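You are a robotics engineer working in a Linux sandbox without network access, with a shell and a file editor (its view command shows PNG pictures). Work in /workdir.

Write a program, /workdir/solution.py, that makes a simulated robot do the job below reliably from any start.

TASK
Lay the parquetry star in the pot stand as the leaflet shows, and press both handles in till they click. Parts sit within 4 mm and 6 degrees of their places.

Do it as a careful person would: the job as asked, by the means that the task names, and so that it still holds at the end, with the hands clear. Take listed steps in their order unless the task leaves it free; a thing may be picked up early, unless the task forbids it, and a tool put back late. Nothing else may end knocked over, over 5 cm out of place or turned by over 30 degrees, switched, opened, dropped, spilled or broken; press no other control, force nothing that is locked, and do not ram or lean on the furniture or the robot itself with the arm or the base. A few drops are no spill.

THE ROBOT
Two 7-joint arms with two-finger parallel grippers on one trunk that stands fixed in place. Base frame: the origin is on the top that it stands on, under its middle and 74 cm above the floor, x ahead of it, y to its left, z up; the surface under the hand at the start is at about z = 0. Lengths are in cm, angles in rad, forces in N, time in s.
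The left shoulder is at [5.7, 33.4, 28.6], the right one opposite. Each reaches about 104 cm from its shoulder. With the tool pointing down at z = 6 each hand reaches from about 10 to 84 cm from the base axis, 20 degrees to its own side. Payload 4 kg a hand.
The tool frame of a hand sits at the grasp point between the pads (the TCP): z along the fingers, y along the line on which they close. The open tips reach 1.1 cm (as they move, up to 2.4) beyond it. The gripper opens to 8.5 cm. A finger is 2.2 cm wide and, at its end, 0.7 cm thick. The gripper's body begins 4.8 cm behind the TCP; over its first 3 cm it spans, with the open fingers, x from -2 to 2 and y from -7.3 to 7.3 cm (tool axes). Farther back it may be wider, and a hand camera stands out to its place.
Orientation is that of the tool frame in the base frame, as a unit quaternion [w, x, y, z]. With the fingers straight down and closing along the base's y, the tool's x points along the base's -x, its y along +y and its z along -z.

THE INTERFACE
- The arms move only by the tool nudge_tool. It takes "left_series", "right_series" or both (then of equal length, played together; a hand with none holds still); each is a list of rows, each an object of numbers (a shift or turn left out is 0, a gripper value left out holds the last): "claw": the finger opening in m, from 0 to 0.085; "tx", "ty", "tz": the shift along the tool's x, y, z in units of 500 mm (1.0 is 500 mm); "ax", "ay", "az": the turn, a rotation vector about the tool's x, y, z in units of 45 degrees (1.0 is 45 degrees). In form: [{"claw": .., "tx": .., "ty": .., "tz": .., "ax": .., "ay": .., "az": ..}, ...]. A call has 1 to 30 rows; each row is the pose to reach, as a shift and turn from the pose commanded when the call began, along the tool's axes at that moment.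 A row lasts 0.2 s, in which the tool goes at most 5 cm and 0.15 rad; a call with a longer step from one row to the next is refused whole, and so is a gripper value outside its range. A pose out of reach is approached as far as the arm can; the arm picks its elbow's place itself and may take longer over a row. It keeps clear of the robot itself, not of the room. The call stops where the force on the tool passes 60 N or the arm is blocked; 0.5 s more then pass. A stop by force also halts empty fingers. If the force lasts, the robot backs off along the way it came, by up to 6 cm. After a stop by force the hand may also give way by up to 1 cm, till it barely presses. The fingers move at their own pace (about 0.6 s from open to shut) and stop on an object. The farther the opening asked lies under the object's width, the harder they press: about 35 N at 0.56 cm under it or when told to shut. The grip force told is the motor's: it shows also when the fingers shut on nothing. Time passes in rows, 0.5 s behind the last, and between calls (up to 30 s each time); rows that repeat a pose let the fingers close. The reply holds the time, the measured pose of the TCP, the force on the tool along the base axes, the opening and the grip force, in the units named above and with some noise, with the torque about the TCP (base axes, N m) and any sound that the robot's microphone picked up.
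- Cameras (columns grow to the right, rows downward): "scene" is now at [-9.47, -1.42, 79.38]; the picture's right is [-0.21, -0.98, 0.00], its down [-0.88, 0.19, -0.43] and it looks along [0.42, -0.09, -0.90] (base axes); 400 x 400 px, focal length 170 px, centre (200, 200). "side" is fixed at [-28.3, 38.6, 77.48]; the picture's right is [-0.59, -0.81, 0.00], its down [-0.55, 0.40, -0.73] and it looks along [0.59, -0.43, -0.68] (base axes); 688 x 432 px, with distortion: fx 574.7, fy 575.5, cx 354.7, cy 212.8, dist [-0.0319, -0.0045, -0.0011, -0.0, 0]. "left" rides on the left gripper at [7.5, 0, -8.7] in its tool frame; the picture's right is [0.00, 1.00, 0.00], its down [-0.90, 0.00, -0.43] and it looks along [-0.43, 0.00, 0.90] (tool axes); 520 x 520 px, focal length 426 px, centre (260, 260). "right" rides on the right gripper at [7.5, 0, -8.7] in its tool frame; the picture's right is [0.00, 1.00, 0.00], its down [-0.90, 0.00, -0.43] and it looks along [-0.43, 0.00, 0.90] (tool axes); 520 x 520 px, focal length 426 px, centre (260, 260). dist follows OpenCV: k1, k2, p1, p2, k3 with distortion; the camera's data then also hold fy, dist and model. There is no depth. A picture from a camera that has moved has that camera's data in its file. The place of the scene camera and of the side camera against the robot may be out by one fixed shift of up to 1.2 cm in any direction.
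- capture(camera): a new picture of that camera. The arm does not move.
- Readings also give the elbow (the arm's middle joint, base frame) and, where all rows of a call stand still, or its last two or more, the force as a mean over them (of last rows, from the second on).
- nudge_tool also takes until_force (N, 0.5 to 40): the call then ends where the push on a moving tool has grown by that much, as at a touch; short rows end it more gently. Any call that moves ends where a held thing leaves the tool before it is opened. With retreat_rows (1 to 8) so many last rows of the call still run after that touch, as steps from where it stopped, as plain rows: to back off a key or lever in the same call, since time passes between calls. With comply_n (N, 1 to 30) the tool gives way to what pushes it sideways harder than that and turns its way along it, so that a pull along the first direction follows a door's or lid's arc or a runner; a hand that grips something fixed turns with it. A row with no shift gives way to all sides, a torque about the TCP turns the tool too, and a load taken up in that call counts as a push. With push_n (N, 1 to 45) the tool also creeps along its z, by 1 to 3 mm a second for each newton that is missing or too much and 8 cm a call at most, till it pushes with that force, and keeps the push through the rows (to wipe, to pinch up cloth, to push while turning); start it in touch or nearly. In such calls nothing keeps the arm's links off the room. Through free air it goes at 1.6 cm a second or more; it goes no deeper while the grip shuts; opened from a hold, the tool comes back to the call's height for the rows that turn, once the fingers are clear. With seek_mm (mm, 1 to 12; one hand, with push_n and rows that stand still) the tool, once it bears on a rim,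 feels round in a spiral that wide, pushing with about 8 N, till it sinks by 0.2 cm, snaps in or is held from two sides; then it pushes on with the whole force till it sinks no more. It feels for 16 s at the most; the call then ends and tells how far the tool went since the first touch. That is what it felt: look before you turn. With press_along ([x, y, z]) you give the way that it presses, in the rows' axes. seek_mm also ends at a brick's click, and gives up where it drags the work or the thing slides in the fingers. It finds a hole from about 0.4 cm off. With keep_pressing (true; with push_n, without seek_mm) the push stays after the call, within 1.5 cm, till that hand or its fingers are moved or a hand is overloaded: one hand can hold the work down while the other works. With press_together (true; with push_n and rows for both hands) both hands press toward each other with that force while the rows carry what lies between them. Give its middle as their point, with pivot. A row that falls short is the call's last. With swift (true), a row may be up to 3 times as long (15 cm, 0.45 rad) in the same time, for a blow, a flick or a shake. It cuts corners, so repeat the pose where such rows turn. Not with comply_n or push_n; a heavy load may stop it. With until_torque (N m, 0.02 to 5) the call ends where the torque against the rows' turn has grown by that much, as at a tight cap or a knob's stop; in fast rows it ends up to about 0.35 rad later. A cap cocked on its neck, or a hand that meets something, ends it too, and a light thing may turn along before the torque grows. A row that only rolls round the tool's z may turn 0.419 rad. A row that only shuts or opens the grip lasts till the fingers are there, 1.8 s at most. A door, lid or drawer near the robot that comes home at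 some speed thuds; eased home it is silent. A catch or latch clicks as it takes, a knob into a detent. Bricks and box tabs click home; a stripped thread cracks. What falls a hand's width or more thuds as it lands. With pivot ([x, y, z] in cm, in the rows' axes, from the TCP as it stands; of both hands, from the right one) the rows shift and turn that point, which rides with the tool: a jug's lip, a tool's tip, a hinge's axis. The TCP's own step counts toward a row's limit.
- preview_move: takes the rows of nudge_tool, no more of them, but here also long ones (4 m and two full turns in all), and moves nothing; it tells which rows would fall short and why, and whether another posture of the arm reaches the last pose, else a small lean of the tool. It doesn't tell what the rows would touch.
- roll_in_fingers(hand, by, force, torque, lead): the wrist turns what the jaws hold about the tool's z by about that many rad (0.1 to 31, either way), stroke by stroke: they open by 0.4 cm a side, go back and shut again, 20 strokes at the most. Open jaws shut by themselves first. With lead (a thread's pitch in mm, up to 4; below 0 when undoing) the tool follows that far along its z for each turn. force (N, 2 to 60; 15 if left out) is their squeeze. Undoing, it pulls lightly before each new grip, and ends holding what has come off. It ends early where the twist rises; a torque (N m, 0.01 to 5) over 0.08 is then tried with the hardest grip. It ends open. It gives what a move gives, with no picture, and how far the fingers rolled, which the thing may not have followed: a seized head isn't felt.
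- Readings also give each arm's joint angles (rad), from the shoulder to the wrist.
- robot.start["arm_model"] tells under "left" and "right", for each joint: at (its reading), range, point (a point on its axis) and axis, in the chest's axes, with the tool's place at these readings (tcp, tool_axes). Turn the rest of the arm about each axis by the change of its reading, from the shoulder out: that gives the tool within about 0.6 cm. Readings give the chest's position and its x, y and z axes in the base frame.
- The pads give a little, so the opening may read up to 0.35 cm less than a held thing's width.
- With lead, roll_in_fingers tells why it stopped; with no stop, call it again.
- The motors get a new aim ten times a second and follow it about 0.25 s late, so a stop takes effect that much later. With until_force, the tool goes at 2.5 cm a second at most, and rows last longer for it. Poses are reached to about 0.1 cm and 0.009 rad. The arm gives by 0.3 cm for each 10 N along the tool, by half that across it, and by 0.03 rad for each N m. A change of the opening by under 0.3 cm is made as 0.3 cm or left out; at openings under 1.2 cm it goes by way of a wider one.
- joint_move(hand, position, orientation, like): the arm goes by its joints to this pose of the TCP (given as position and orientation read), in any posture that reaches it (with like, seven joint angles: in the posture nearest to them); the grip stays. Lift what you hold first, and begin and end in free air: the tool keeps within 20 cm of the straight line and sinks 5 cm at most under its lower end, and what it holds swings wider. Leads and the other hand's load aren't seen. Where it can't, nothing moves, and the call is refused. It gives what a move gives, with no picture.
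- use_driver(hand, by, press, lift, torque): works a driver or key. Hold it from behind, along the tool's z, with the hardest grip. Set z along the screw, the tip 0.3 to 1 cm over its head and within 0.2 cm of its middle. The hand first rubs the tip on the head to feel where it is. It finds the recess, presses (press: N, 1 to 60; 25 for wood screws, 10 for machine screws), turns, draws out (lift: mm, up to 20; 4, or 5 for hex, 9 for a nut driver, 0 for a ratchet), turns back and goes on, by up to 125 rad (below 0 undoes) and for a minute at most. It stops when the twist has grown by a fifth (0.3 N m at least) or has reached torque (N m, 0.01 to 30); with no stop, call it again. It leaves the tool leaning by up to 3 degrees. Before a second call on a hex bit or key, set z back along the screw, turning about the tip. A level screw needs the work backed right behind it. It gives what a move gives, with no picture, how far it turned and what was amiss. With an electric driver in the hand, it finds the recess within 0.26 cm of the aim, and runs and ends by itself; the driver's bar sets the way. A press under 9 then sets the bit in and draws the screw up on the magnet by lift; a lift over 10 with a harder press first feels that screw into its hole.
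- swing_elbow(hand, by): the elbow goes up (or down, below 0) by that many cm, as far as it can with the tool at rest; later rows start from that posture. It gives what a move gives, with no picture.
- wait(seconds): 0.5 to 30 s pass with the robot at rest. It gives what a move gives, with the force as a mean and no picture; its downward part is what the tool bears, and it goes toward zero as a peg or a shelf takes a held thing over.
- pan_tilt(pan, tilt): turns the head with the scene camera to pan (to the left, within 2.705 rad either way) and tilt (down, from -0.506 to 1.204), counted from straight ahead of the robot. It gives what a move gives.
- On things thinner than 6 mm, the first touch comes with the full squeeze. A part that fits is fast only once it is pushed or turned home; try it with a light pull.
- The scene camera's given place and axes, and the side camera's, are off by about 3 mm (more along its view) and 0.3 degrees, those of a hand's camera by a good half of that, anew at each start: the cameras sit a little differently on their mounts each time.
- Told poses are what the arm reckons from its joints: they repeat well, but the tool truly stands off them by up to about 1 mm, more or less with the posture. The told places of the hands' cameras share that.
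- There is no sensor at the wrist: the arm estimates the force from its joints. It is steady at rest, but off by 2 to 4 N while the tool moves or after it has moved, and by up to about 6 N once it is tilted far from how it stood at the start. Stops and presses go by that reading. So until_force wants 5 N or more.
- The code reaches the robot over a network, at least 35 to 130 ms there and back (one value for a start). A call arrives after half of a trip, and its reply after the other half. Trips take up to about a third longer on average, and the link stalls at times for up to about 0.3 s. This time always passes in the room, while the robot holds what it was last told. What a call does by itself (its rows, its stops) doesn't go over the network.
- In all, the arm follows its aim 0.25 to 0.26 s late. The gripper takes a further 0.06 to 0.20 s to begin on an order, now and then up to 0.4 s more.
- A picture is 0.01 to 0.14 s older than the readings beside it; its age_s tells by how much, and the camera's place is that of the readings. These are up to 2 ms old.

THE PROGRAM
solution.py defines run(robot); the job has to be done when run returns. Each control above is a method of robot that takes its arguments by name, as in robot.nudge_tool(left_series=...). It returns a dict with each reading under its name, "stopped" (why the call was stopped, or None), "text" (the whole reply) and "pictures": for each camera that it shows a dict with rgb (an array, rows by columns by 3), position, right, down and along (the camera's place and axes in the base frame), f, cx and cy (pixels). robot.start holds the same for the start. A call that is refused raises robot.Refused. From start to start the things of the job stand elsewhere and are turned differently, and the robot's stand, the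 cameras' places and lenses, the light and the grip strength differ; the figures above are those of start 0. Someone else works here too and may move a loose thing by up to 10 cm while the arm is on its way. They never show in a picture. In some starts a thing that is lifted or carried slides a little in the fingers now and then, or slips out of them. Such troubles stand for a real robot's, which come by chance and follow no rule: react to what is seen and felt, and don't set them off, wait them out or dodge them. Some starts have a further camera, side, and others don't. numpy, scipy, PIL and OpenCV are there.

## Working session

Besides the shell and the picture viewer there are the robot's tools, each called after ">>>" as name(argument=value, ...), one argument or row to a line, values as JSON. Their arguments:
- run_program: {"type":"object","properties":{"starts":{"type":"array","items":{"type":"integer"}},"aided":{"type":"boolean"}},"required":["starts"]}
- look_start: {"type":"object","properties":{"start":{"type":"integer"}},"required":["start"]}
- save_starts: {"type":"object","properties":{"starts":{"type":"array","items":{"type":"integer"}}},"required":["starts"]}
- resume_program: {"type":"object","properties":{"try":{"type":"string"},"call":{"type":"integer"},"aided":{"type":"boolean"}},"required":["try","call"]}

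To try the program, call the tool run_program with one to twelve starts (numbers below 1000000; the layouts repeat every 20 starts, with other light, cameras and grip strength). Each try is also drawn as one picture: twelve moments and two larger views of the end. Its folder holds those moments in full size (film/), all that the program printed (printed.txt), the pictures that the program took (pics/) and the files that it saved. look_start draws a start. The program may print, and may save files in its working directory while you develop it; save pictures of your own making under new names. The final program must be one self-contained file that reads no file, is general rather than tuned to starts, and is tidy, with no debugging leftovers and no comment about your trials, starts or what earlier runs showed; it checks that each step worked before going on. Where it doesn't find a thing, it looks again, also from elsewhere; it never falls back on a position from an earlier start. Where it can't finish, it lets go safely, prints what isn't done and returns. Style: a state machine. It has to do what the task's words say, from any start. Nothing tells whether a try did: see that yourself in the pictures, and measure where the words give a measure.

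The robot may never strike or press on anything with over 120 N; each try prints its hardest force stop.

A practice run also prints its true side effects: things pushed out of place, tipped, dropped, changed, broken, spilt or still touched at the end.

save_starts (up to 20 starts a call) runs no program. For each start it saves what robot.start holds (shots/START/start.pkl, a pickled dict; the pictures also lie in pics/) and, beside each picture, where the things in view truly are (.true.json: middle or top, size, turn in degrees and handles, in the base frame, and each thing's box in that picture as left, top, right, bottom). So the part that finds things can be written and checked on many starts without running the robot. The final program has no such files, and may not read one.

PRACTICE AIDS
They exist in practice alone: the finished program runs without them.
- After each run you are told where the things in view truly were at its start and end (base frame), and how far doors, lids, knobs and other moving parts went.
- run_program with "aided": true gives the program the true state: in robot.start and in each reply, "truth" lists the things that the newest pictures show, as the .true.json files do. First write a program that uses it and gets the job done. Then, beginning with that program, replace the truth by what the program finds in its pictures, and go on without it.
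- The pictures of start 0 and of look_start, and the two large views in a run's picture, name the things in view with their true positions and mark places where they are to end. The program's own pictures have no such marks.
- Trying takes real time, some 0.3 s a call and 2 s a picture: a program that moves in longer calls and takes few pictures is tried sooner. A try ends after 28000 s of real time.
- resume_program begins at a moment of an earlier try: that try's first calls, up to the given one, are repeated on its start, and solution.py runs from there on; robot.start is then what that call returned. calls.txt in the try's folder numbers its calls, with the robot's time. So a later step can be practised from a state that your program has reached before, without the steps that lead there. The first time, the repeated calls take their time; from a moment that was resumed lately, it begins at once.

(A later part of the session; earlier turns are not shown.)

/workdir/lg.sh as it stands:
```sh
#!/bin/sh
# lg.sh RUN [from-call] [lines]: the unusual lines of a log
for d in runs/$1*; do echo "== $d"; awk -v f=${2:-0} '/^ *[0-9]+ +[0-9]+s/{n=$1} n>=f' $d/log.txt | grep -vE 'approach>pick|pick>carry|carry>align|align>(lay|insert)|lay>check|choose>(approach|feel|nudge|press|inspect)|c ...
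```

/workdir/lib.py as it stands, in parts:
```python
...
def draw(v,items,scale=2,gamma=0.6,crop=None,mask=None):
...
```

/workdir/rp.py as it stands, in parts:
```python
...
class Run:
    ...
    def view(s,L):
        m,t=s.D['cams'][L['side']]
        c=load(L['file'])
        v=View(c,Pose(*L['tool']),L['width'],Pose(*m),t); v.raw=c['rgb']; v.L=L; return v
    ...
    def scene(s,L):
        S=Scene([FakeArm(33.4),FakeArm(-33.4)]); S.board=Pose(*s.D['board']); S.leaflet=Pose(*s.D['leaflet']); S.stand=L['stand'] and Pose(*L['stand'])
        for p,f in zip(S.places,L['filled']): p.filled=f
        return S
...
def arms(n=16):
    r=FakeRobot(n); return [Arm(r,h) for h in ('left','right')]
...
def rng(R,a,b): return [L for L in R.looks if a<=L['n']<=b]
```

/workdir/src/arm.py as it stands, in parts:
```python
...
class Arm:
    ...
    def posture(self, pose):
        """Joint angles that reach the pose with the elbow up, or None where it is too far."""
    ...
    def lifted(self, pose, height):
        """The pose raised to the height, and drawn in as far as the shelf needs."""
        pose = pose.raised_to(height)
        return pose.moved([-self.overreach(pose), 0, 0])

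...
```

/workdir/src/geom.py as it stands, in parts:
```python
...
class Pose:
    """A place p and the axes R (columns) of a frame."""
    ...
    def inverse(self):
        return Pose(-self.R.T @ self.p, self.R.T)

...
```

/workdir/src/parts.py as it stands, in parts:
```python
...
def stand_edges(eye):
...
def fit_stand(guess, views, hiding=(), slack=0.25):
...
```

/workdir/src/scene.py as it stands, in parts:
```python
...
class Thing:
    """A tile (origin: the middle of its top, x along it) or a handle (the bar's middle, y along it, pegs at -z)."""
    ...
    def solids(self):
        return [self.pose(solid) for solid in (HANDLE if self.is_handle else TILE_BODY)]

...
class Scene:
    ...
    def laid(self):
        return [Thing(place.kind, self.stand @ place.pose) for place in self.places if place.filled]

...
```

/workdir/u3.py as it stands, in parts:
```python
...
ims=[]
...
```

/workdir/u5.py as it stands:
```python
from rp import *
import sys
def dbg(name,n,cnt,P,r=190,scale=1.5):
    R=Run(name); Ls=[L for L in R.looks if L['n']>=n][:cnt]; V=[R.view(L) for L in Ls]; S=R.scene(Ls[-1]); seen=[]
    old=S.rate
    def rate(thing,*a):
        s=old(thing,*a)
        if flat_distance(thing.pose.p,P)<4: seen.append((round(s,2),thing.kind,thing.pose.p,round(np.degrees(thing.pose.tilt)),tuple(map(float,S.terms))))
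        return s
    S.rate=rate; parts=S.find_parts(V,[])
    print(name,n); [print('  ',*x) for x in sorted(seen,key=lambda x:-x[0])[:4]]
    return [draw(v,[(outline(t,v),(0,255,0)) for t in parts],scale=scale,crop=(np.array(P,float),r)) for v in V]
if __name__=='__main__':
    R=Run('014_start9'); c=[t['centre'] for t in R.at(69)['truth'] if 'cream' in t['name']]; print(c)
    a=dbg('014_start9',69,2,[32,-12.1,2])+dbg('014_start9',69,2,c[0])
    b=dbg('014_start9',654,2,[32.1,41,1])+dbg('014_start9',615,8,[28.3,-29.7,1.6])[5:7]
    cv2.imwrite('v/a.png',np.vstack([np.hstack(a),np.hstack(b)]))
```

>>> run_program(
  starts=[201,202,203,206,209,214],
  aided=true,
)

```text
start 201: the program ran to its end; ended at 1026 s after 723 calls; force stops 0; side effects: none; picture: runs/016_start201/film.png
truly, at the start (base frame, cm): cream diamond middle [43.7, 35.2, 0.7], turned -73.0 degrees; black diamond middle [23.2, 11.5, 1.6], turned -14.0 degrees; cream diamond middle [23.2, -28.7, 1.6], turned -14.0 degrees; black diamond middle [32.0, -22.1, 1.6], turned 24.0 degrees; cream diamond middle [46.4, 8.6, 1.3], turned -88.0 degrees; black diamond middle [42.4, -31.5, 1.6], turned 94.0 degrees; red diamond middle [32.0, 12.1, 1.6], turned 24.0 degrees; red diamond middle [23.2, 18.7, 1.6], turned -14.0 degrees; red diamond middle [40.8, 18.7, 1.6], turned -8.0 degrees; red diamond middle [18.6, -7.6, 1.6], turned -94.0 degrees; red diamond middle [41.7, -21.6, 1.6], turned 126.0 degrees; red diamond middle [32.0, -29.3, 1.6], turned 24.0 degrees; bar handle middle [43.9, 24.7, 1.5], turned -70.0 degrees; bar handle middle [28.9, -42.1, 1.2], turned -138.0 degrees; parquetry leaflet middle [59.8, -7.5, 13.3], turned -91.0 degrees; pot stand middle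 [32.0, -5.0, 1.8], turned -90.0 degrees
truly, at the end (base frame, cm): cream diamond middle [32.1, -8.7, 2.6], turned -90.0 degrees; black diamond middle [29.1, -6.8, 2.6], turned 30.0 degrees; cream diamond middle [35.2, -3.2, 2.6], turned 30.0 degrees; black diamond middle [35.1, -6.8, 2.6], turned 150.0 degrees; cream diamond middle [28.9, -3.1, 2.6], turned 150.0 degrees; black diamond middle [32.0, -1.4, 2.6], turned 90.0 degrees; red diamond middle [35.1, 0.4, 2.6], turned -30.0 degrees; red diamond middle [28.9, -10.5, 2.6], turned -30.0 degrees; red diamond middle [35.2, -10.5, 2.6], turned 30.0 degrees; red diamond middle [38.3, -5.1, 2.6], turned -90.0 degrees; red diamond middle [28.8, 0.4, 2.6], turned -150.0 degrees; red diamond middle [25.7, -5.2, 2.6], turned 90.0 degrees; bar handle middle [32.0, 4.8, 3.8], turned -90.0 degrees; bar handle middle [32.0, -14.8, 3.8], turned 90.0 degrees
The star is laid and both handles have clicked.
1026s sim 871s real {'retract': 1, 'survey': 1, 'approach': 20, 'pick': 20, 'lost': 2, 'search': 2, 'inspect': 4, 'lay': 15, 'feel': 12, 'put_aside': 4, 'withdraw': 3, 'regain_stand': 1, 'insert': 2, 'press': 2}

start 202: the program ran to its end; ended at 794 s after 495 calls; force stops 0; side effects: none; picture: runs/016_start202/film.png
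truly, at the start (base frame, cm): cream diamond middle [27.0, 19.3, 1.6], turned 24.0 degrees; black diamond middle [16.0, 12.1, 1.6], turned 109.0 degrees; cream diamond middle [18.2, -28.7, 1.6], turned -14.0 degrees; black diamond middle [27.0, -22.1, 1.6], turned 24.0 degrees; cream diamond middle [39.2, 17.0, 1.6], turned 10.0 degrees; black diamond middle [35.8, -28.7, 1.6], turned -8.0 degrees; red diamond middle [46.1, 25.0, 0.7], turned -165.0 degrees; red diamond middle [16.1, 21.4, 1.6], turned -93.0 degrees; red diamond middle [31.7, 32.7, 1.1], turned 112.0 degrees; red diamond middle [18.2, -21.5, 1.6], turned -14.0 degrees; red diamond middle [35.8, -21.5, 1.6], turned -8.0 degrees; red diamond middle [27.0, -29.3, 1.6], turned 24.0 degrees; bar handle middle [34.5, 25.5, 1.5], turned 82.0 degrees; bar handle middle [26.8, -41.2, 1.3], turned -65.0 degrees; parquetry leaflet middle [55.2, -9.1, 13.3], turned -87.0 degrees; pot stand middle [27.0, -5.0, 1.8], turned -90.0 degrees
truly, at the end (base frame, cm): cream diamond middle [30.1, -3.1, 2.6], turned 30.0 degrees; black diamond middle [26.9, -1.4, 2.6], turned 91.0 degrees; cream diamond middle [27.0, -8.6, 2.6], turned -90.0 degrees; black diamond middle [30.1, -6.8, 2.6], turned -30.0 degrees; cream diamond middle [23.8, -3.3, 2.6], turned -30.0 degrees; black diamond middle [31.7, -18.7, 2.7], turned 7.0 degrees; red diamond middle [46.1, 25.0, 0.7], turned -165.0 degrees; red diamond middle [16.1, 21.4, 1.6], turned -93.0 degrees; red diamond middle [31.7, 32.7, 1.1], turned 112.0 degrees; red diamond middle [18.2, -21.5, 1.6], turned -14.0 degrees; red diamond middle [35.8, -21.5, 1.6], turned -8.0 degrees; red diamond middle [27.0, -29.3, 1.6], turned 24.0 degrees; bar handle middle [34.5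, 25.5, 1.5], turned 82.0 degrees; bar handle middle [26.8, -41.2, 1.3], turned -65.0 degrees
Not done: 1 black not in place; 6 red not in place; 2 handle not in place
794s sim 704s real {'retract': 1, 'survey': 8, 'approach': 6, 'pick': 6, 'lay': 5, 'feel': 5, 'lost': 1, 'search': 4, 'inspect': 1}

start 203: the program ran to its end; ended at 1127 s after 764 calls; force stops 0; side effects: none; picture: runs/016_start203/film.png
truly, at the start (base frame, cm): cream diamond middle [32.0, 19.3, 1.6], turned 24.0 degrees; black diamond middle [23.2, 11.5, 1.6], turned -14.0 degrees; cream diamond middle [23.2, -28.7, 1.6], turned -14.0 degrees; black diamond middle [32.0, -22.1, 1.6], turned 24.0 degrees; cream diamond middle [40.8, 11.5, 1.6], turned -8.0 degrees; black diamond middle [40.8, -28.7, 1.6], turned -8.0 degrees; red diamond middle [32.0, 12.1, 1.6], turned 24.0 degrees; red diamond middle [23.2, 18.7, 1.6], turned -14.0 degrees; red diamond middle [40.8, 18.7, 1.6], turned -8.0 degrees; red diamond middle [23.2, -21.5, 1.6], turned -14.0 degrees; red diamond middle [41.5, -21.0, 1.6], turned -153.0 degrees; red diamond middle [32.0, -29.3, 1.6], turned 24.0 degrees; bar handle middle [40.9, 29.2, 1.5], turned -129.0 degrees; bar handle middle [30.7, -45.2, 0.6], turned 169.0 degrees; parquetry leaflet middle [59.4, -12.6, 13.3], turned -90.0 degrees; pot stand middle [32.0, -5.0, 1.8], turned -90.0 degrees
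truly, at the end (base frame, cm): cream diamond middle [28.8, -3.1, 2.6], turned -30.0 degrees; black diamond middle [28.8, -6.7, 2.6], turned 30.0 degrees; cream diamond middle [31.9, -8.4, 2.6], turned -90.0 degrees; black diamond middle [35.1, -6.7, 2.6], turned -30.0 degrees; cream diamond middle [35.1, -3.1, 2.6], turned 30.0 degrees; black diamond middle [32.0, -1.4, 2.6], turned 90.0 degrees; red diamond middle [35.2, 0.5, 2.6], turned -30.0 degrees; red diamond middle [35.0, -10.3, 2.6], turned 28.0 degrees; red diamond middle [28.9, -10.3, 2.6], turned -30.0 degrees; red diamond middle [28.9, 0.5, 2.6], turned 30.0 degrees; red diamond middle [38.3, -5.0, 2.6], turned -90.0 degrees; red diamond middle [25.7, -5.0, 2.6], turned 90.0 degrees; bar handle middle [32.0, 4.8, 3.8], turned 90.0 degrees; bar handle middle [32.0, -14.8, 3.8], turned 90.0 degrees
Not done: a cream tile does not lie true
1127s sim 936s real {'retract': 1, 'survey': 1, 'approach': 19, 'search': 5, 'pick': 18, 'lost': 4, 'inspect': 5, 'nudge': 4, 'lay': 11, 'feel': 11, 'insert': 2, 'press': 2, 'put_aside': 1}

start 206: the program ran to its end; ended at 1118 s after 865 calls; force stops 0; side effects: none; picture: runs/016_start206/film.png
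truly, at the start (base frame, cm): cream diamond middle [31.4, 27.6, 0.7], turned -83.0 degrees; black diamond middle [18.2, 1.5, 1.6], turned -14.0 degrees; cream diamond middle [18.2, -38.7, 1.6], turned -14.0 degrees; black diamond middle [27.0, -32.1, 1.6], turned 24.0 degrees; cream diamond middle [38.3, 2.0, 1.6], turned 127.0 degrees; black diamond middle [35.8, -38.7, 1.6], turned -8.0 degrees; red diamond middle [27.0, 2.1, 1.6], turned 24.0 degrees; red diamond middle [18.2, 8.7, 1.6], turned -14.0 degrees; red diamond middle [38.3, 18.2, 1.6], turned 174.0 degrees; red diamond middle [18.2, -31.5, 1.6], turned -14.0 degrees; red diamond middle [35.8, -31.5, 1.6], turned -8.0 degrees; red diamond middle [27.0, -39.3, 1.6], turned 24.0 degrees; bar handle middle [45.0, 11.3, 0.6], turned -106.0 degrees; bar handle middle [29.7, -52.7, 0.9], turned -56.0 degrees; parquetry leaflet middle [54.5, -15.0, 13.3], turned -90.0 degrees; pot stand middle [27.0, -15.0, 1.8], turned -90.0 degrees
truly, at the end (base frame, cm): cream diamond middle [23.8, -13.3, 2.6], turned 150.0 degrees; black diamond middle [27.0, -11.4, 2.6], turned -90.0 degrees; cream diamond middle [26.9, -18.7, 2.6], turned -90.0 degrees; black diamond middle [23.8, -16.8, 2.6], turned 30.0 degrees; cream diamond middle [30.1, -13.2, 2.6], turned 30.0 degrees; black diamond middle [30.0, -16.8, 2.6], turned -30.0 degrees; red diamond middle [23.8, -20.5, 2.6], turned -30.0 degrees; red diamond middle [30.1, -9.7, 2.6], turned -30.0 degrees; red diamond middle [20.7, -15.1, 2.6], turned 90.0 degrees; red diamond middle [33.2, -15.1, 2.6], turned -90.0 degrees; red diamond middle [23.7, -9.7, 2.6], turned -150.0 degrees; red diamond middle [30.2, -20.5, 2.6], turned 30.0 degrees; bar handle middle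 [27.0, -24.8, 3.8], turned 90.0 degrees; bar handle middle [27.0, -5.2, 3.8], turned 90.0 degrees
The star is laid and both handles have clicked.
1118s sim 1009s real {'retract': 1, 'survey': 1, 'approach': 23, 'pick': 23, 'lay': 24, 'feel': 12, 'withdraw': 12, 'put_aside': 9, 'regain_stand': 2, 'inspect': 2, 'insert': 2, 'press': 2}

start 209: the program ran to its end; ended at 1167 s after 784 calls; force stops 0; side effects: none; picture: runs/016_start209/film.png
truly, at the start (base frame, cm): cream diamond middle [40.8, 31.7, 1.6], turned 121.0 degrees; black diamond middle [24.7, 22.4, 1.6], turned 165.0 degrees; cream diamond middle [23.2, -18.7, 1.6], turned -14.0 degrees; black diamond middle [32.0, -12.1, 1.6], turned 24.0 degrees; cream diamond middle [44.3, 20.1, 1.6], turned -7.0 degrees; black diamond middle [40.8, -18.7, 1.6], turned -8.0 degrees; red diamond middle [35.5, 21.8, 1.6], turned -135.0 degrees; red diamond middle [18.9, 28.9, 1.6], turned 179.0 degrees; red diamond middle [41.9, 41.5, 1.3], turned 86.0 degrees; red diamond middle [23.2, -11.5, 1.6], turned -14.0 degrees; red diamond middle [40.8, -11.5, 1.6], turned -8.0 degrees; red diamond middle [32.0, -19.3, 1.6], turned 24.0 degrees; bar handle middle [32.1, 41.0, 1.1], turned 63.0 degrees; bar handle middle [28.3, -29.7, 1.6], turned -90.0 degrees; pot stand middle [32.0, 5.0, 1.8], turned -90.0 degrees; parquetry project board middle [32.0, 5.0, 1.2], turned -90.0 degrees
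truly, at the end (base frame, cm): cream diamond middle [32.0, 1.4, 2.6], turned 89.0 degrees; black diamond middle [31.9, 8.6, 2.6], turned -90.0 degrees; cream diamond middle [28.9, 6.8, 2.6], turned -30.0 degrees; black diamond middle [35.1, 3.2, 2.6], turned -31.0 degrees; cream diamond middle [35.1, 6.9, 2.6], turned 30.0 degrees; black diamond middle [28.9, 3.3, 2.6], turned 29.0 degrees; red diamond middle [35.1, 10.5, 2.6], turned 150.0 degrees; red diamond middle [38.2, 5.2, 2.6], turned -90.0 degrees; red diamond middle [35.0, -0.5, 2.6], turned 29.0 degrees; red diamond middle [28.8, -0.4, 2.6], turned -30.0 degrees; red diamond middle [28.9, 10.4, 2.6], turned 30.0 degrees; red diamond middle [25.7, 5.0, 2.6], turned 89.0 degrees; bar handle middle [32.0, -4.8, 3.8], turned 90.0 degrees; bar handle middle [32.0, 14.8, 3.8], turned -90.0 degrees
The star is laid and both handles have clicked.
1167s sim 978s real {'retract': 1, 'survey': 2, 'approach': 19, 'pick': 19, 'lay': 14, 'feel': 12, 'regain_stand': 2, 'withdraw': 3, 'put_aside': 4, 'inspect': 2, 'insert': 3, 'press': 2, 'search': 2}

start 214: the program ran to its end; ended at 1103 s after 1172 calls; force stops 0; side effects: none; picture: runs/016_start214/film.png
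truly, at the start (base frame, cm): cream diamond middle [35.9, 27.1, 1.2], turned 73.0 degrees; black diamond middle [27.9, 8.0, 1.6], turned 101.0 degrees; cream diamond middle [23.2, -33.7, 1.6], turned -14.0 degrees; black diamond middle [32.0, -27.1, 1.6], turned 24.0 degrees; cream diamond middle [45.1, 6.2, 1.6], turned 90.0 degrees; black diamond middle [45.0, -35.4, 1.6], turned -11.0 degrees; red diamond middle [46.0, 14.4, 1.4], turned -89.0 degrees; red diamond middle [26.1, 16.4, 1.6], turned 13.0 degrees; red diamond middle [38.0, 14.6, 1.6], turned -164.0 degrees; red diamond middle [23.2, -26.5, 1.6], turned -14.0 degrees; red diamond middle [40.8, -26.5, 1.6], turned -8.0 degrees; red diamond middle [32.0, -34.3, 1.6], turned 24.0 degrees; bar handle middle [32.0, 21.2, 3.5], turned -90.0 degrees; bar handle middle [23.1, -46.1, 1.0], turned -91.0 degrees; parquetry leaflet middle [60.3, -7.0, 13.3], turned -91.0 degrees; pot stand middle [32.0, -10.0, 1.8], turned -90.0 degrees
truly, at the end (base frame, cm): cream diamond middle [35.2, -8.1, 2.6], turned 30.0 degrees; black diamond middle [32.0, -6.4, 2.6], turned 90.0 degrees; cream diamond middle [28.9, -8.2, 2.6], turned 150.0 degrees; black diamond middle [35.2, -11.7, 2.6], turned -30.0 degrees; cream diamond middle [32.0, -13.5, 2.6], turned 90.0 degrees; black diamond middle [28.9, -11.7, 2.6], turned 30.0 degrees; red diamond middle [28.9, -15.4, 2.6], turned 150.0 degrees; red diamond middle [29.0, -4.5, 2.6], turned 29.0 degrees; red diamond middle [35.2, -4.5, 2.6], turned 150.0 degrees; red diamond middle [25.7, -10.0, 2.6], turned -90.0 degrees; red diamond middle [38.3, -9.9, 2.6], turned 90.0 degrees; red diamond middle [35.1, -15.4, 2.6], turned 29.0 degrees; bar handle middle [32.0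, -19.8, 3.8], turned 90.0 degrees; bar handle middle [32.0, -0.2, 3.8], turned -90.0 degrees
The star is laid and both handles have clicked.
1102s sim 913s real {'retract': 1, 'survey': 1, 'approach': 50, 'pick': 18, 'lay': 14, 'feel': 12, 'refuse': 31, 'put_aside': 4, 'withdraw': 2, 'inspect': 2, 'insert': 2, 'press': 2}
```

```bash
cd /workdir && ./lg.sh 016_start202 0 16; ./lg.sh 016_start206 0 34; grep -E "check|nudge>" runs/016_start203/log.txt | grep -v "align" | sed -E 's/ cpu .*//' | cut -c1-150 | head -12
```

```text
== runs/016_start202
   0     2s retract>survey  
   2    52s survey>choose cream:3 black:3 red:6 handle:2 
 199   275s carry>lost  
    [201] nudge_tool row 12 (left hand): the held thing left the tool
 201   276s lost>search  
 202   289s search>inspect  
 212   308s inspect>choose DDD.D.........[] m 0.86 off [ 0.02 -0.08 -0.43] yaw 0.6
 267   368s choose>survey  
 267   410s survey>choose cream:0 black:0 red:6 handle:2 
 300   410s choose>survey  
 300   472s survey>choose cream:0 black:1 red:6 handle:2 
 334   472s choose>search  
 334   510s search>choose red [ 35.76 -21.47   2.38] err [-0.04  0.03  0.13] yaw 0.1 tilt 0.0/0 
 347   510s choose>survey  
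 347   551s survey>choose cream:0 black:0 red:6 handle:2 
 377   551s choose>survey  
== runs/016_start206
   0     3s retract>survey  
   2    51s survey>choose cream:3 black:3 red:6 handle:2 
 319   426s lay>withdraw  hold [-0.02  0.05 -0.01] [0.3  0.59 0.05] stand [ 26.98 -15.01   2.54] -0.0 hold match 0.81 0.95
 321   428s withdraw>align  
 323   430s lay>withdraw  hold [ 0.01  0.05 -0.01] [0.26 0.48 0.09] stand [ 27.05 -14.94   2.59] 0.5 hold match 0.87 0.95
 325   431s withdraw>put_aside  
 326   438s put_aside>choose  hold match 0.90 0.89
 348   461s lay>withdraw  hold [-0.03  0.05  0.02] [0.14 0.82 0.24] stand [ 27.01 -15.1    2.5 ] 0.1 hold match 0.88 0.88
 350   463s withdraw>align  
 352   464s lay>withdraw  hold [-0.05  0.04  0.03] [ 0.07  0.92 -0.17] stand [ 27.04 -14.95   2.6 ] 0.5 hold match 0.82 0.84
 354   466s withdraw>put_aside  
 355   472s put_aside>choose  hold match 0.81 0.96
 379   498s lay>withdraw  hold [-0.03  0.07  0.03] [-0.08  0.69  0.06] stand [ 27.03 -15.05   2.54] -0.0 hold match 0.85 0.85
 381   500s withdraw>align  
 383   501s lay>withdraw  hold [-0.06  0.03  0.02] [0.06 0.84 0.15] stand [ 27.04 -14.94   2.6 ] 0.5 hold match 0.84 0.94
 385   503s withdraw>put_aside  
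 386   510s put_aside>choose  hold match 0.88 0.88
    [390] nudge_tool row 1 (left hand): touch
 413   535s lay>withdraw  hold [-0.01  0.06  0.03] [0.16 1.23 0.08] stand [ 26.94 -14.99   2.51] 0.1 hold match 0.85 0.88
 415   537s withdraw>align  
 417   538s lay>withdraw  hold [-0.01  0.05  0.02] [0.18 1.2  0.25] stand [ 27.05 -14.93   2.58] 0.6 hold match 0.88 0.88
 419   540s withdraw>put_aside  
 420   547s put_aside>choose  hold match 0.95 0.95
 440   566s lay>withdraw  hold [-0.07  0.03  0.05] [0.03 1.43 0.02] stand [ 26.96 -14.99   2.5 ] 0.0 hold match 0.81 0.88
 442   567s withdraw>align  
 444   569s lay>withdraw  hold [-0.03  0.07  0.04] [0.13 1.32 0.26] stand [ 27.04 -14.94   2.59] 0.5 hold match 0.87 0.96
 446   570s withdraw>put_aside  
 447   577s put_aside>choose  hold match 0.93 0.93
 469   601s lay>withdraw  hold [-0.09  0.06 -0.04] [0.11 1.12 0.43] stand [ 26.98 -15.1    2.5 ] -0.0 hold match 0.81 0.82
 471   602s withdraw>align  
 472   602s align>regain_stand err [-0.03  0.01  0.1 ] yaw 0.4 tilt 0.4/1 hold [-0.11  0.04 -0.03] [0.09 1.18 0.25] stand [ 26.98 -15.1    2.5 ] -0.0 
 473   609s regain_stand>put_aside  
 479   618s put_aside>choose  hold match 0.83 0.92
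 498   636s align>regain_stand err [-0.01  0.02  0.  ] yaw -0.4 tilt 1.1/0 hold [-0.09  0.05 -0.07] [0.16 0.76 0.16] stand [ 26.98 -15.1    2.5 ] -0.0
  90   180s nudge>check  
  97   187s check>choose err [ 0.06 -0.44 -0.13] yaw -0.8 tilt 0.0/0 m 0.98 off [0.16 0.48 0.04] yaw 1.1
 103   198s nudge>check  
 109   205s check>choose err [ 0.07 -0.44 -0.12] yaw -0.8 tilt 0.0/0 m 0.97 off [0.11 0.49 0.08] yaw 0.9
 115   215s nudge>check  
 121   222s check>choose err [ 0.15 -0.34 -0.13] yaw -0.9 tilt 0.0/0 m 0.97 off [0.05 0.48 0.02] yaw 1.2
 127   233s nudge>check  
 133   240s check>choose err [ 0.16 -0.34 -0.13] yaw -0.8 tilt 0.0/0 m 0.97 off [-0.01  0.49  0.05] yaw 1.0
 153   265s lay>check  hold [-0.12 -0.04 -0.06] [ 1.26  5.25 -0.33] stand [31.97 -4.97  2.52] 0.2 hold match 0.91 0.91
 160   271s check>choose err [ 0.03  0.04 -0.11] yaw 0.1 tilt 0.0/0 m 0.94 off [0.1  0.06 0.01] yaw -0.3
 196   330s lay>check  hold [ 0.09 -0.02  0.09] [ 0.66 -3.81 -0.77] stand [31.89 -5.08  2.56] 0.2 hold match 0.97 0.97
 209   339s check>choose err [-0.01 -0.13 -0.13] yaw 0.1 tilt 0.0/0 m 0.85 off [-0.06  0.03  0.03] yaw 0.1
```

```bash
cd /workdir && grep -E "lay>check|lay>withdraw|align>regain" runs/016_start206/log.txt | sed -E 's/ cpu .*//' | cut -c1-110 | sed -n '5,9p;20,28p'; python - <<'EOF'
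from u5 import *
a=dbg('016_start202',202,3,[31.7,-18.7,2.7])
R=Run('016_start206'); ims=[]
for L in rng(R,317,323)[:2]+rng(R,498,499)[:1]:
    v=R.view(L); S=R.scene(L); t=Thing(L['kind'],v.tool@Pose(*L['hold'])); hid=t.solids()+[s for x in S.laid() for s in x.solids()]
    for sl in (.25,.1):
        f=fit_stand(S.stand,[v],hid,sl); print(L['n'],L['state'],L['place'],sl,round(f.match,2),f.count,f.pose.p,round(np.degrees(f.pose.yaw),1))
    ims.append(cv2.resize(draw(v,[(f.pose(stand_edges(f.pose.inverse()(v.camera.p))),(0,255,0))],scale=1.5),(506,506),interpolation=cv2.INTER_AREA))
a=np.hstack(a); b=np.hstack(ims); cv2.imwrite('v/a.png',np.vstack([np.pad(a,((0,0),(0,b.shape[1]-a.shape[1]),(0,0))),b]))
EOF
```

```text
 210   289s lay>check  hold [ 0.04  0.02 -0.01] [-0.18  0.88 -0.01] stand [ 26.95 -15.11   2.68] 0.6 hold matc
 245   340s lay>check  hold [ 0.05 -0.01 -0.08] [0.19 0.26 0.21] stand [ 26.99 -14.98   2.59] -0.1 hold match 
 285   390s lay>check  hold [-0.    0.01 -0.03] [-0.2   0.68  0.13] stand [ 27.01 -14.96   2.57] 0.4 hold matc
 319   426s lay>withdraw  hold [-0.02  0.05 -0.01] [0.3  0.59 0.05] stand [ 26.98 -15.01   2.54] -0.0 hold mat
 323   430s lay>withdraw  hold [ 0.01  0.05 -0.01] [0.26 0.48 0.09] stand [ 27.05 -14.94   2.59] 0.5 hold matc
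 498   636s align>regain_stand err [-0.01  0.02  0.  ] yaw -0.4 tilt 1.1/0 hold [-0.09  0.05 -0.07] [0.16 0.76
 508   658s lay>check  hold [-0.1   0.06 -0.06] [0.17 0.95 0.19] stand [ 27.02 -15.07   2.58] 0.5 hold match 0
 545   701s lay>check  hold [ 0.08 -0.01  0.16] [ 0.81 -3.76 -0.64] stand [ 26.95 -15.08   2.58] 0.1 hold matc
 583   737s lay>check  hold [-0.01  0.01 -0.01] [-0.16  0.87 -0.16] stand [ 27.05 -15.08   2.64] 0.4 hold matc
 614   779s lay>check  hold [-0.02  0.08 -0.07] [0.16 0.76 0.36] stand [ 26.92 -14.99   2.58] 0.1 hold match 0
 677   854s lay>withdraw  hold [-0.01  0.04  0.07] [ 0.01  0.34 -0.38] stand [ 26.96 -14.93   2.5 ] 0.2 hold m
 681   863s lay>check  hold [-0.01  0.01  0.06] [ 0.06  0.22 -0.27] stand [ 26.9  -14.99   2.52] 0.6 hold matc
016_start202 202
319 align 9 0.25 0.81 18 [ 26.98 -15.01   2.54] -0.0
319 align 9 0.1 0.93 17 [ 26.97 -15.01   2.54] 0.0
321 lay 9 0.25 0.87 12 [ 27.06 -14.96   2.6 ] 0.2
321 lay 9 0.1 0.87 12 [ 27.06 -14.96   2.6 ] 0.2
499 align 9 0.25 0.89 10 [ 27.04 -15.07   2.6 ] 0.2
499 align 9 0.1 0.88 10 [ 27.04 -15.07   2.59] 0.2
```

View /workdir/v/a.png

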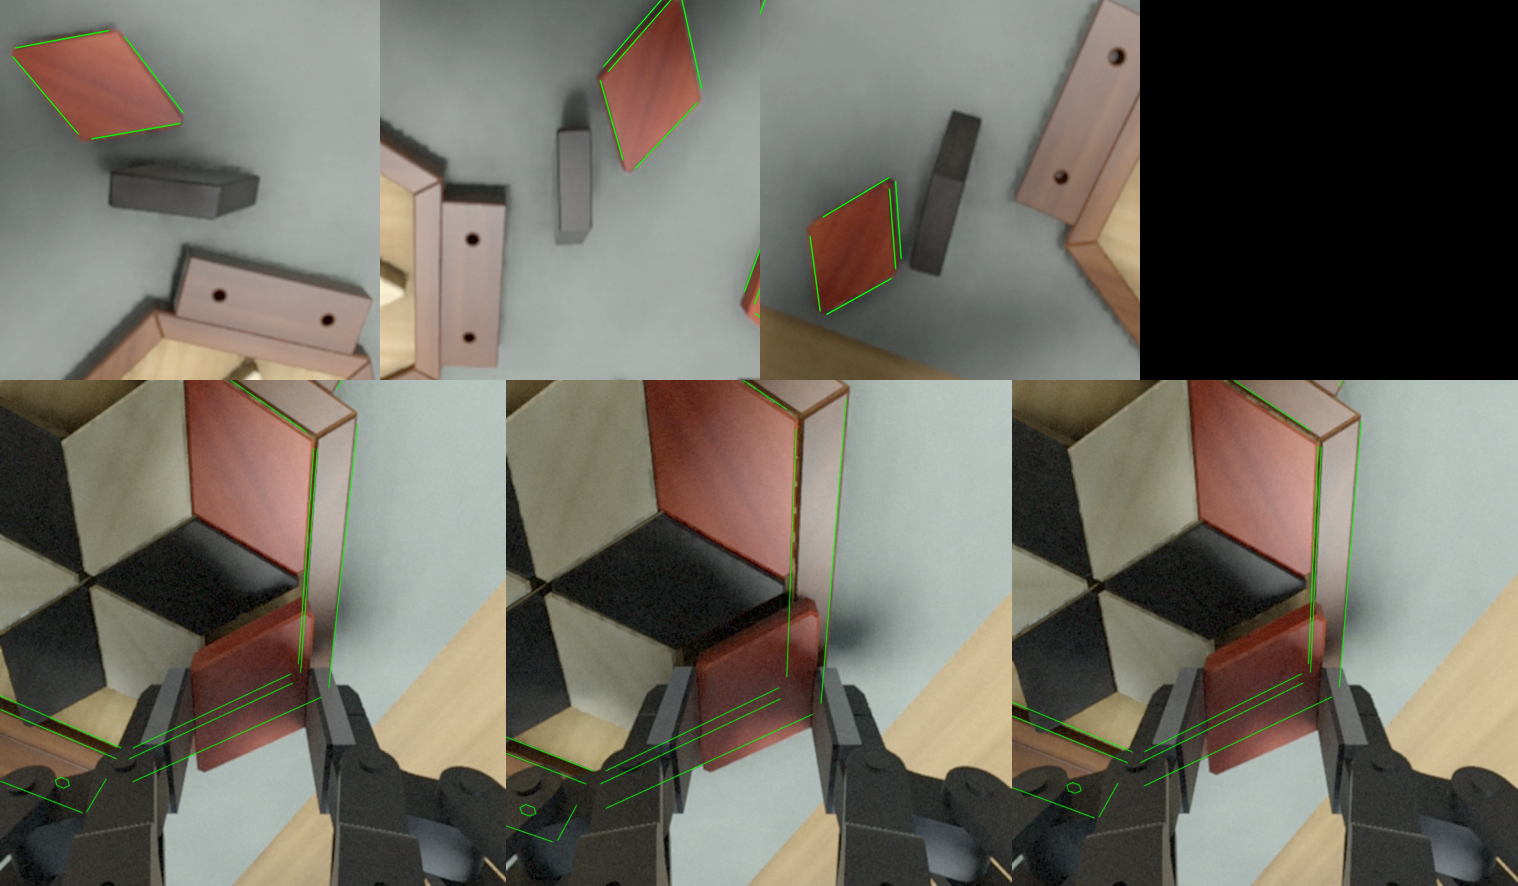

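```bash
cd /workdir && grep -n -m1 -B3 -A14 "approach>refuse" runs/016_start214/log.txt | sed -E 's/ cpu .*//' | cut -c1-230; grep -E "choose>approach" runs/016_start214/log.txt | sed -E 's/ cpu .*//' | awk '{$1="";$2="";$3=""; print}' | cut -c1-60 | uniq -c | tail -22;  ./lg.sh 016_start209 500 24
```

```text
12-  76   118s choose>approach cream [35.83 27.08  1.79] right w3.55/4.7 cost 0.8 -> 1 q3 -0.19 
13-  76   126s approach>choose err [0.02 0.09 0.15] yaw -0.8 tilt 13.2/10 
14-  82   126s choose>approach cream [ 23.38 -33.69   2.19] left w3.55/4.7 cost 0.9 -> 1 q3 0.57 
15:  82   132s approach>refuse err [ 0.18  0.01 -0.06] yaw 0.5 tilt 0.0/0 
16-    [83] preview 'right hand would fall short: row 1, 2 (row 1: joint 4 at its end (1 is at the shoulder); short by 10.2 cm and 0.0 rad; no clear posture reaches the last pose from here; it does with the tool turned by [0.454, 
17-    [84] preview 'right hand would fall short: row 1, 2 (row 1: joint 4 at its end (1 is at the shoulder); short by 10.2 cm and 0.0 rad; no clear posture reaches the last pose from here; it does with the tool turned by [0.454, 
18-    [85] preview 'left hand would fall short: row 9, 10, 11, 12, 13, 14, 15, 16, 17, 18, 19, 20, 21, 22, 23, 24, 25, 26, 27, 28, 29, 30 (row 9: the arm would meet the other arm; short by 4.0 cm and 0.105 rad; another posture of
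19-  93   132s refuse>choose  
20-  93   132s choose>approach cream [35.92 27.34  1.98] left w3.55/4.7 cost 1.0 -> 1 q3 0.57 
21-  93   140s approach>refuse err [0.02 0.09 0.15] yaw -0.8 tilt 13.2/10 
22-    [94] preview 'right hand would fall short: row 1, 2 (row 1: joint 4 at its end (1 is at the shoulder); short by 10.2 cm and 0.0 rad; no clear posture reaches the last pose from here; it does with the tool turned by [0.454, 
23-    [95] preview 'right hand would fall short: row 1, 2 (row 1: joint 4 at its end (1 is at the shoulder); short by 10.2 cm and 0.0 rad; no clear posture reaches the last pose from here; it does with the tool turned by [0.454, 
24-    [96] preview 'left hand would fall short: row 12, 13, 14, 15, 16, 17 (row 12: the arm would meet the other arm; short by 0.5 cm and 0.0 rad; no clear posture reaches the last pose from here; it does with the tool turned by 
25-    [99] joint_move REFUSED it found no way there; nothing moved
26-    [102] joint_move REFUSED it found no way there; nothing moved
27-    [105] joint_move REFUSED it found no way there; nothing moved
28-    [108] joint_move REFUSED it found no way there; nothing moved
29-    [111] joint_move REFUSED it found no way there; nothing moved
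      1    cream [ 23.38 -33.69 2.19] left w3.55/4.1 cost 14.9 -> 2 
      1    cream [35.92 27.34 1.98] left w3.55/4.1 cost 15.0 -> 2 q3
      1    cream [35.92 27.34 1.98] left w3.55/4.1 cost 15.9 -> 2 q3
      1    cream [ 23.38 -33.69 2.19] left w3.55/4.1 cost 16.1 -> 1 
      1    cream [ 23.38 -33.69 2.19] left w3.55/4.1 cost 17.1 -> 1 
      1    cream [35.92 27.34 1.98] right w3.55/4.6 cost 0.2 -> [36.
      1    cream [36.06 32.09 1.63] right w3.55/4.7 cost 14.9 -> 1 q
      1    cream [ 23.38 -33.69 2.19] left w3.55/4.6 cost 0.7 -> [ 2
      1    cream [ 23.96 -34.02 2.28] left w3.55/4.7 cost 15.4 -> 2 
      1    black [ 31.97 -26.94 2.19] left w3.55/4.7 cost 0.2 -> 4 q
      1    black [28.03 7.94 2.2 ] left w3.55/4.7 cost 0.2 -> 3 q3 -
      1    black [ 45.11 -35.35 2.25] right w3.55/4.7 cost 0.7 -> 5 
      1    red [ 40.73 -26.4 2.19] right w3.55/4.7 cost 0.2 -> 6 q3 
      1    red [38.08 14.61 2.21] right w3.55/4.7 cost 0.3 -> 7 q3 -
      1    red [26.14 16.41 2.21] right w3.55/4.7 cost 0.3 -> 8 q3 -
      1    red [46.3 14.47 2.16] right w3.55/4.7 cost 0.3 -> 11 q3 -
      1    red [ 23.32 -26.53 2.21] left w3.55/4.7 cost 0.7 -> 9 q3 
      1    red [ 32.08 -34.27 2.2 ] left w3.55/4.7 cost 0.9 -> 11 q3
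      1    red [ 37.85 -26.08 2.17] left w3.55/4.7 cost 4.7 -> 10 q3
      1    handle [32.02 21.2 5.22] left w7.0/8.3 cost 1.2 -> 12 q3 
      1    handle [31.96 14.01 1.7 ] right w7.0/8.3 cost 3.0 -> 12 q
      1    handle [ 23.29 -44.47 1.46] left w7.0/8.3 cost 2.9 -> 13 
== runs/016_start209
 502   686s lay>withdraw  hold [-0.08  0.01  0.04] [0.18 1.24 0.01] stand [32.02  4.92  2.66] 0.1 hold match 0.83 0.93
 504   687s withdraw>put_aside  
 505   696s put_aside>choose  hold match 0.95 0.95
 545   752s inspect>choose DDDDDDDDDDDD..[] m 0.95 off [-0.08 -0.    0.03] yaw -0.8
 566   783s pick>put_aside  
 571   790s put_aside>choose  hold match 0.89 0.89
    [599] joint_move REFUSED it found no way there; nothing moved
    [602] joint_move REFUSED it found no way there; nothing moved
    [605] joint_move None dq 0.02
 608   844s insert>withdraw  hold [-0.02  0.06  0.09] [-0.74 -0.22  0.03] stand [32.16  5.07  2.54] -0.1 
    [613] nudge_tool row 6 (right hand): touch
 613   846s withdraw>align  
 615   852s insert>choose  hold [-0.02  0.05  0.08] [-0.62 -0.26 -0.02] stand [32.16  5.06  2.58] 0.1 
 619   876s press>choose  
    [622] joint_move None dq 0.01
    [627] nudge_tool row 10 (right hand): touch
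    [635] nudge_tool stopped=None heard=snap F=[0.1, 0.3, 1.1] [-4.2, -8.3, 23.7]
 636   876s choose>survey  
 636   917s survey>choose cream:0 black:0 red:0 handle:1 
 666   917s choose>search  
 666   958s search>choose handle [30.49 41.54  1.  ] err [ 0.01  0.03 -0.12] yaw -79.2 tilt 89.3/88 
 685   994s pick>put_aside  
 691  1002s put_aside>choose  hold match 0.76 0.78
 709  1035s pick>search  
```

```bash
cd /workdir && sed -n 16p runs/016_start214/log.txt | cut -c1-400; sed -n '76,86p' runs/016_start214/calls.txt | cut -c1-200; grep -E "^ *(70[0-9]|71[0-9]|72[0-9]) " runs/016_start209/log.txt | cut -c1-170; python - <<'EOF'
from rp import *
R=Run('016_start214'); L=rng(R,76,83)[-1]; print(L['side'],L['tool'][0],np.degrees(Pose(*L['tool']).tilt),np.degrees(Pose(*L['tool']).yaw))
A=arms(14)[1]; T=Pose(*L['tool'])
for h in (T.p[2],16,22,27,32):
    p=A.lifted(T,h); print(h,p.p,A.posture(p))
EOF
```

```text
    [83] preview 'right hand would fall short: row 1, 2 (row 1: joint 4 at its end (1 is at the shoulder); short by 10.2 cm and 0.0 rad; no clear posture reaches the last pose from here; it does with the tool turned by [0.454, -0.262, 0.052] rad about the base axes)'
76 117.7 s nudge_tool
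77 118.1 s preview_move
78 123.1 s nudge_tool
79 123.2 s capture
80 123.3 s preview_move
81 125.8 s nudge_tool
82 125.9 s capture
83 127.4 s preview_move
84 127.5 s preview_move
85 127.7 s preview_move
86 127.8 s preview_move
 709  1035s pick>search   cpu 0.0
 716  1065s search>choose   cpu 13.5
right [35.71 28.2   8.5 ] 170.4310595649476 103.61865217042595
8.5 [35.71 28.2   8.5 ] [1.16 1.34 0.   0.2  0.09 1.74 0.66]
16 [35.71 28.2  16.  ] None
22 [35.71 28.2  22.  ] None
27 [35.71 28.2  27.  ] None
32 [35.48 28.2  32.  ] None
```

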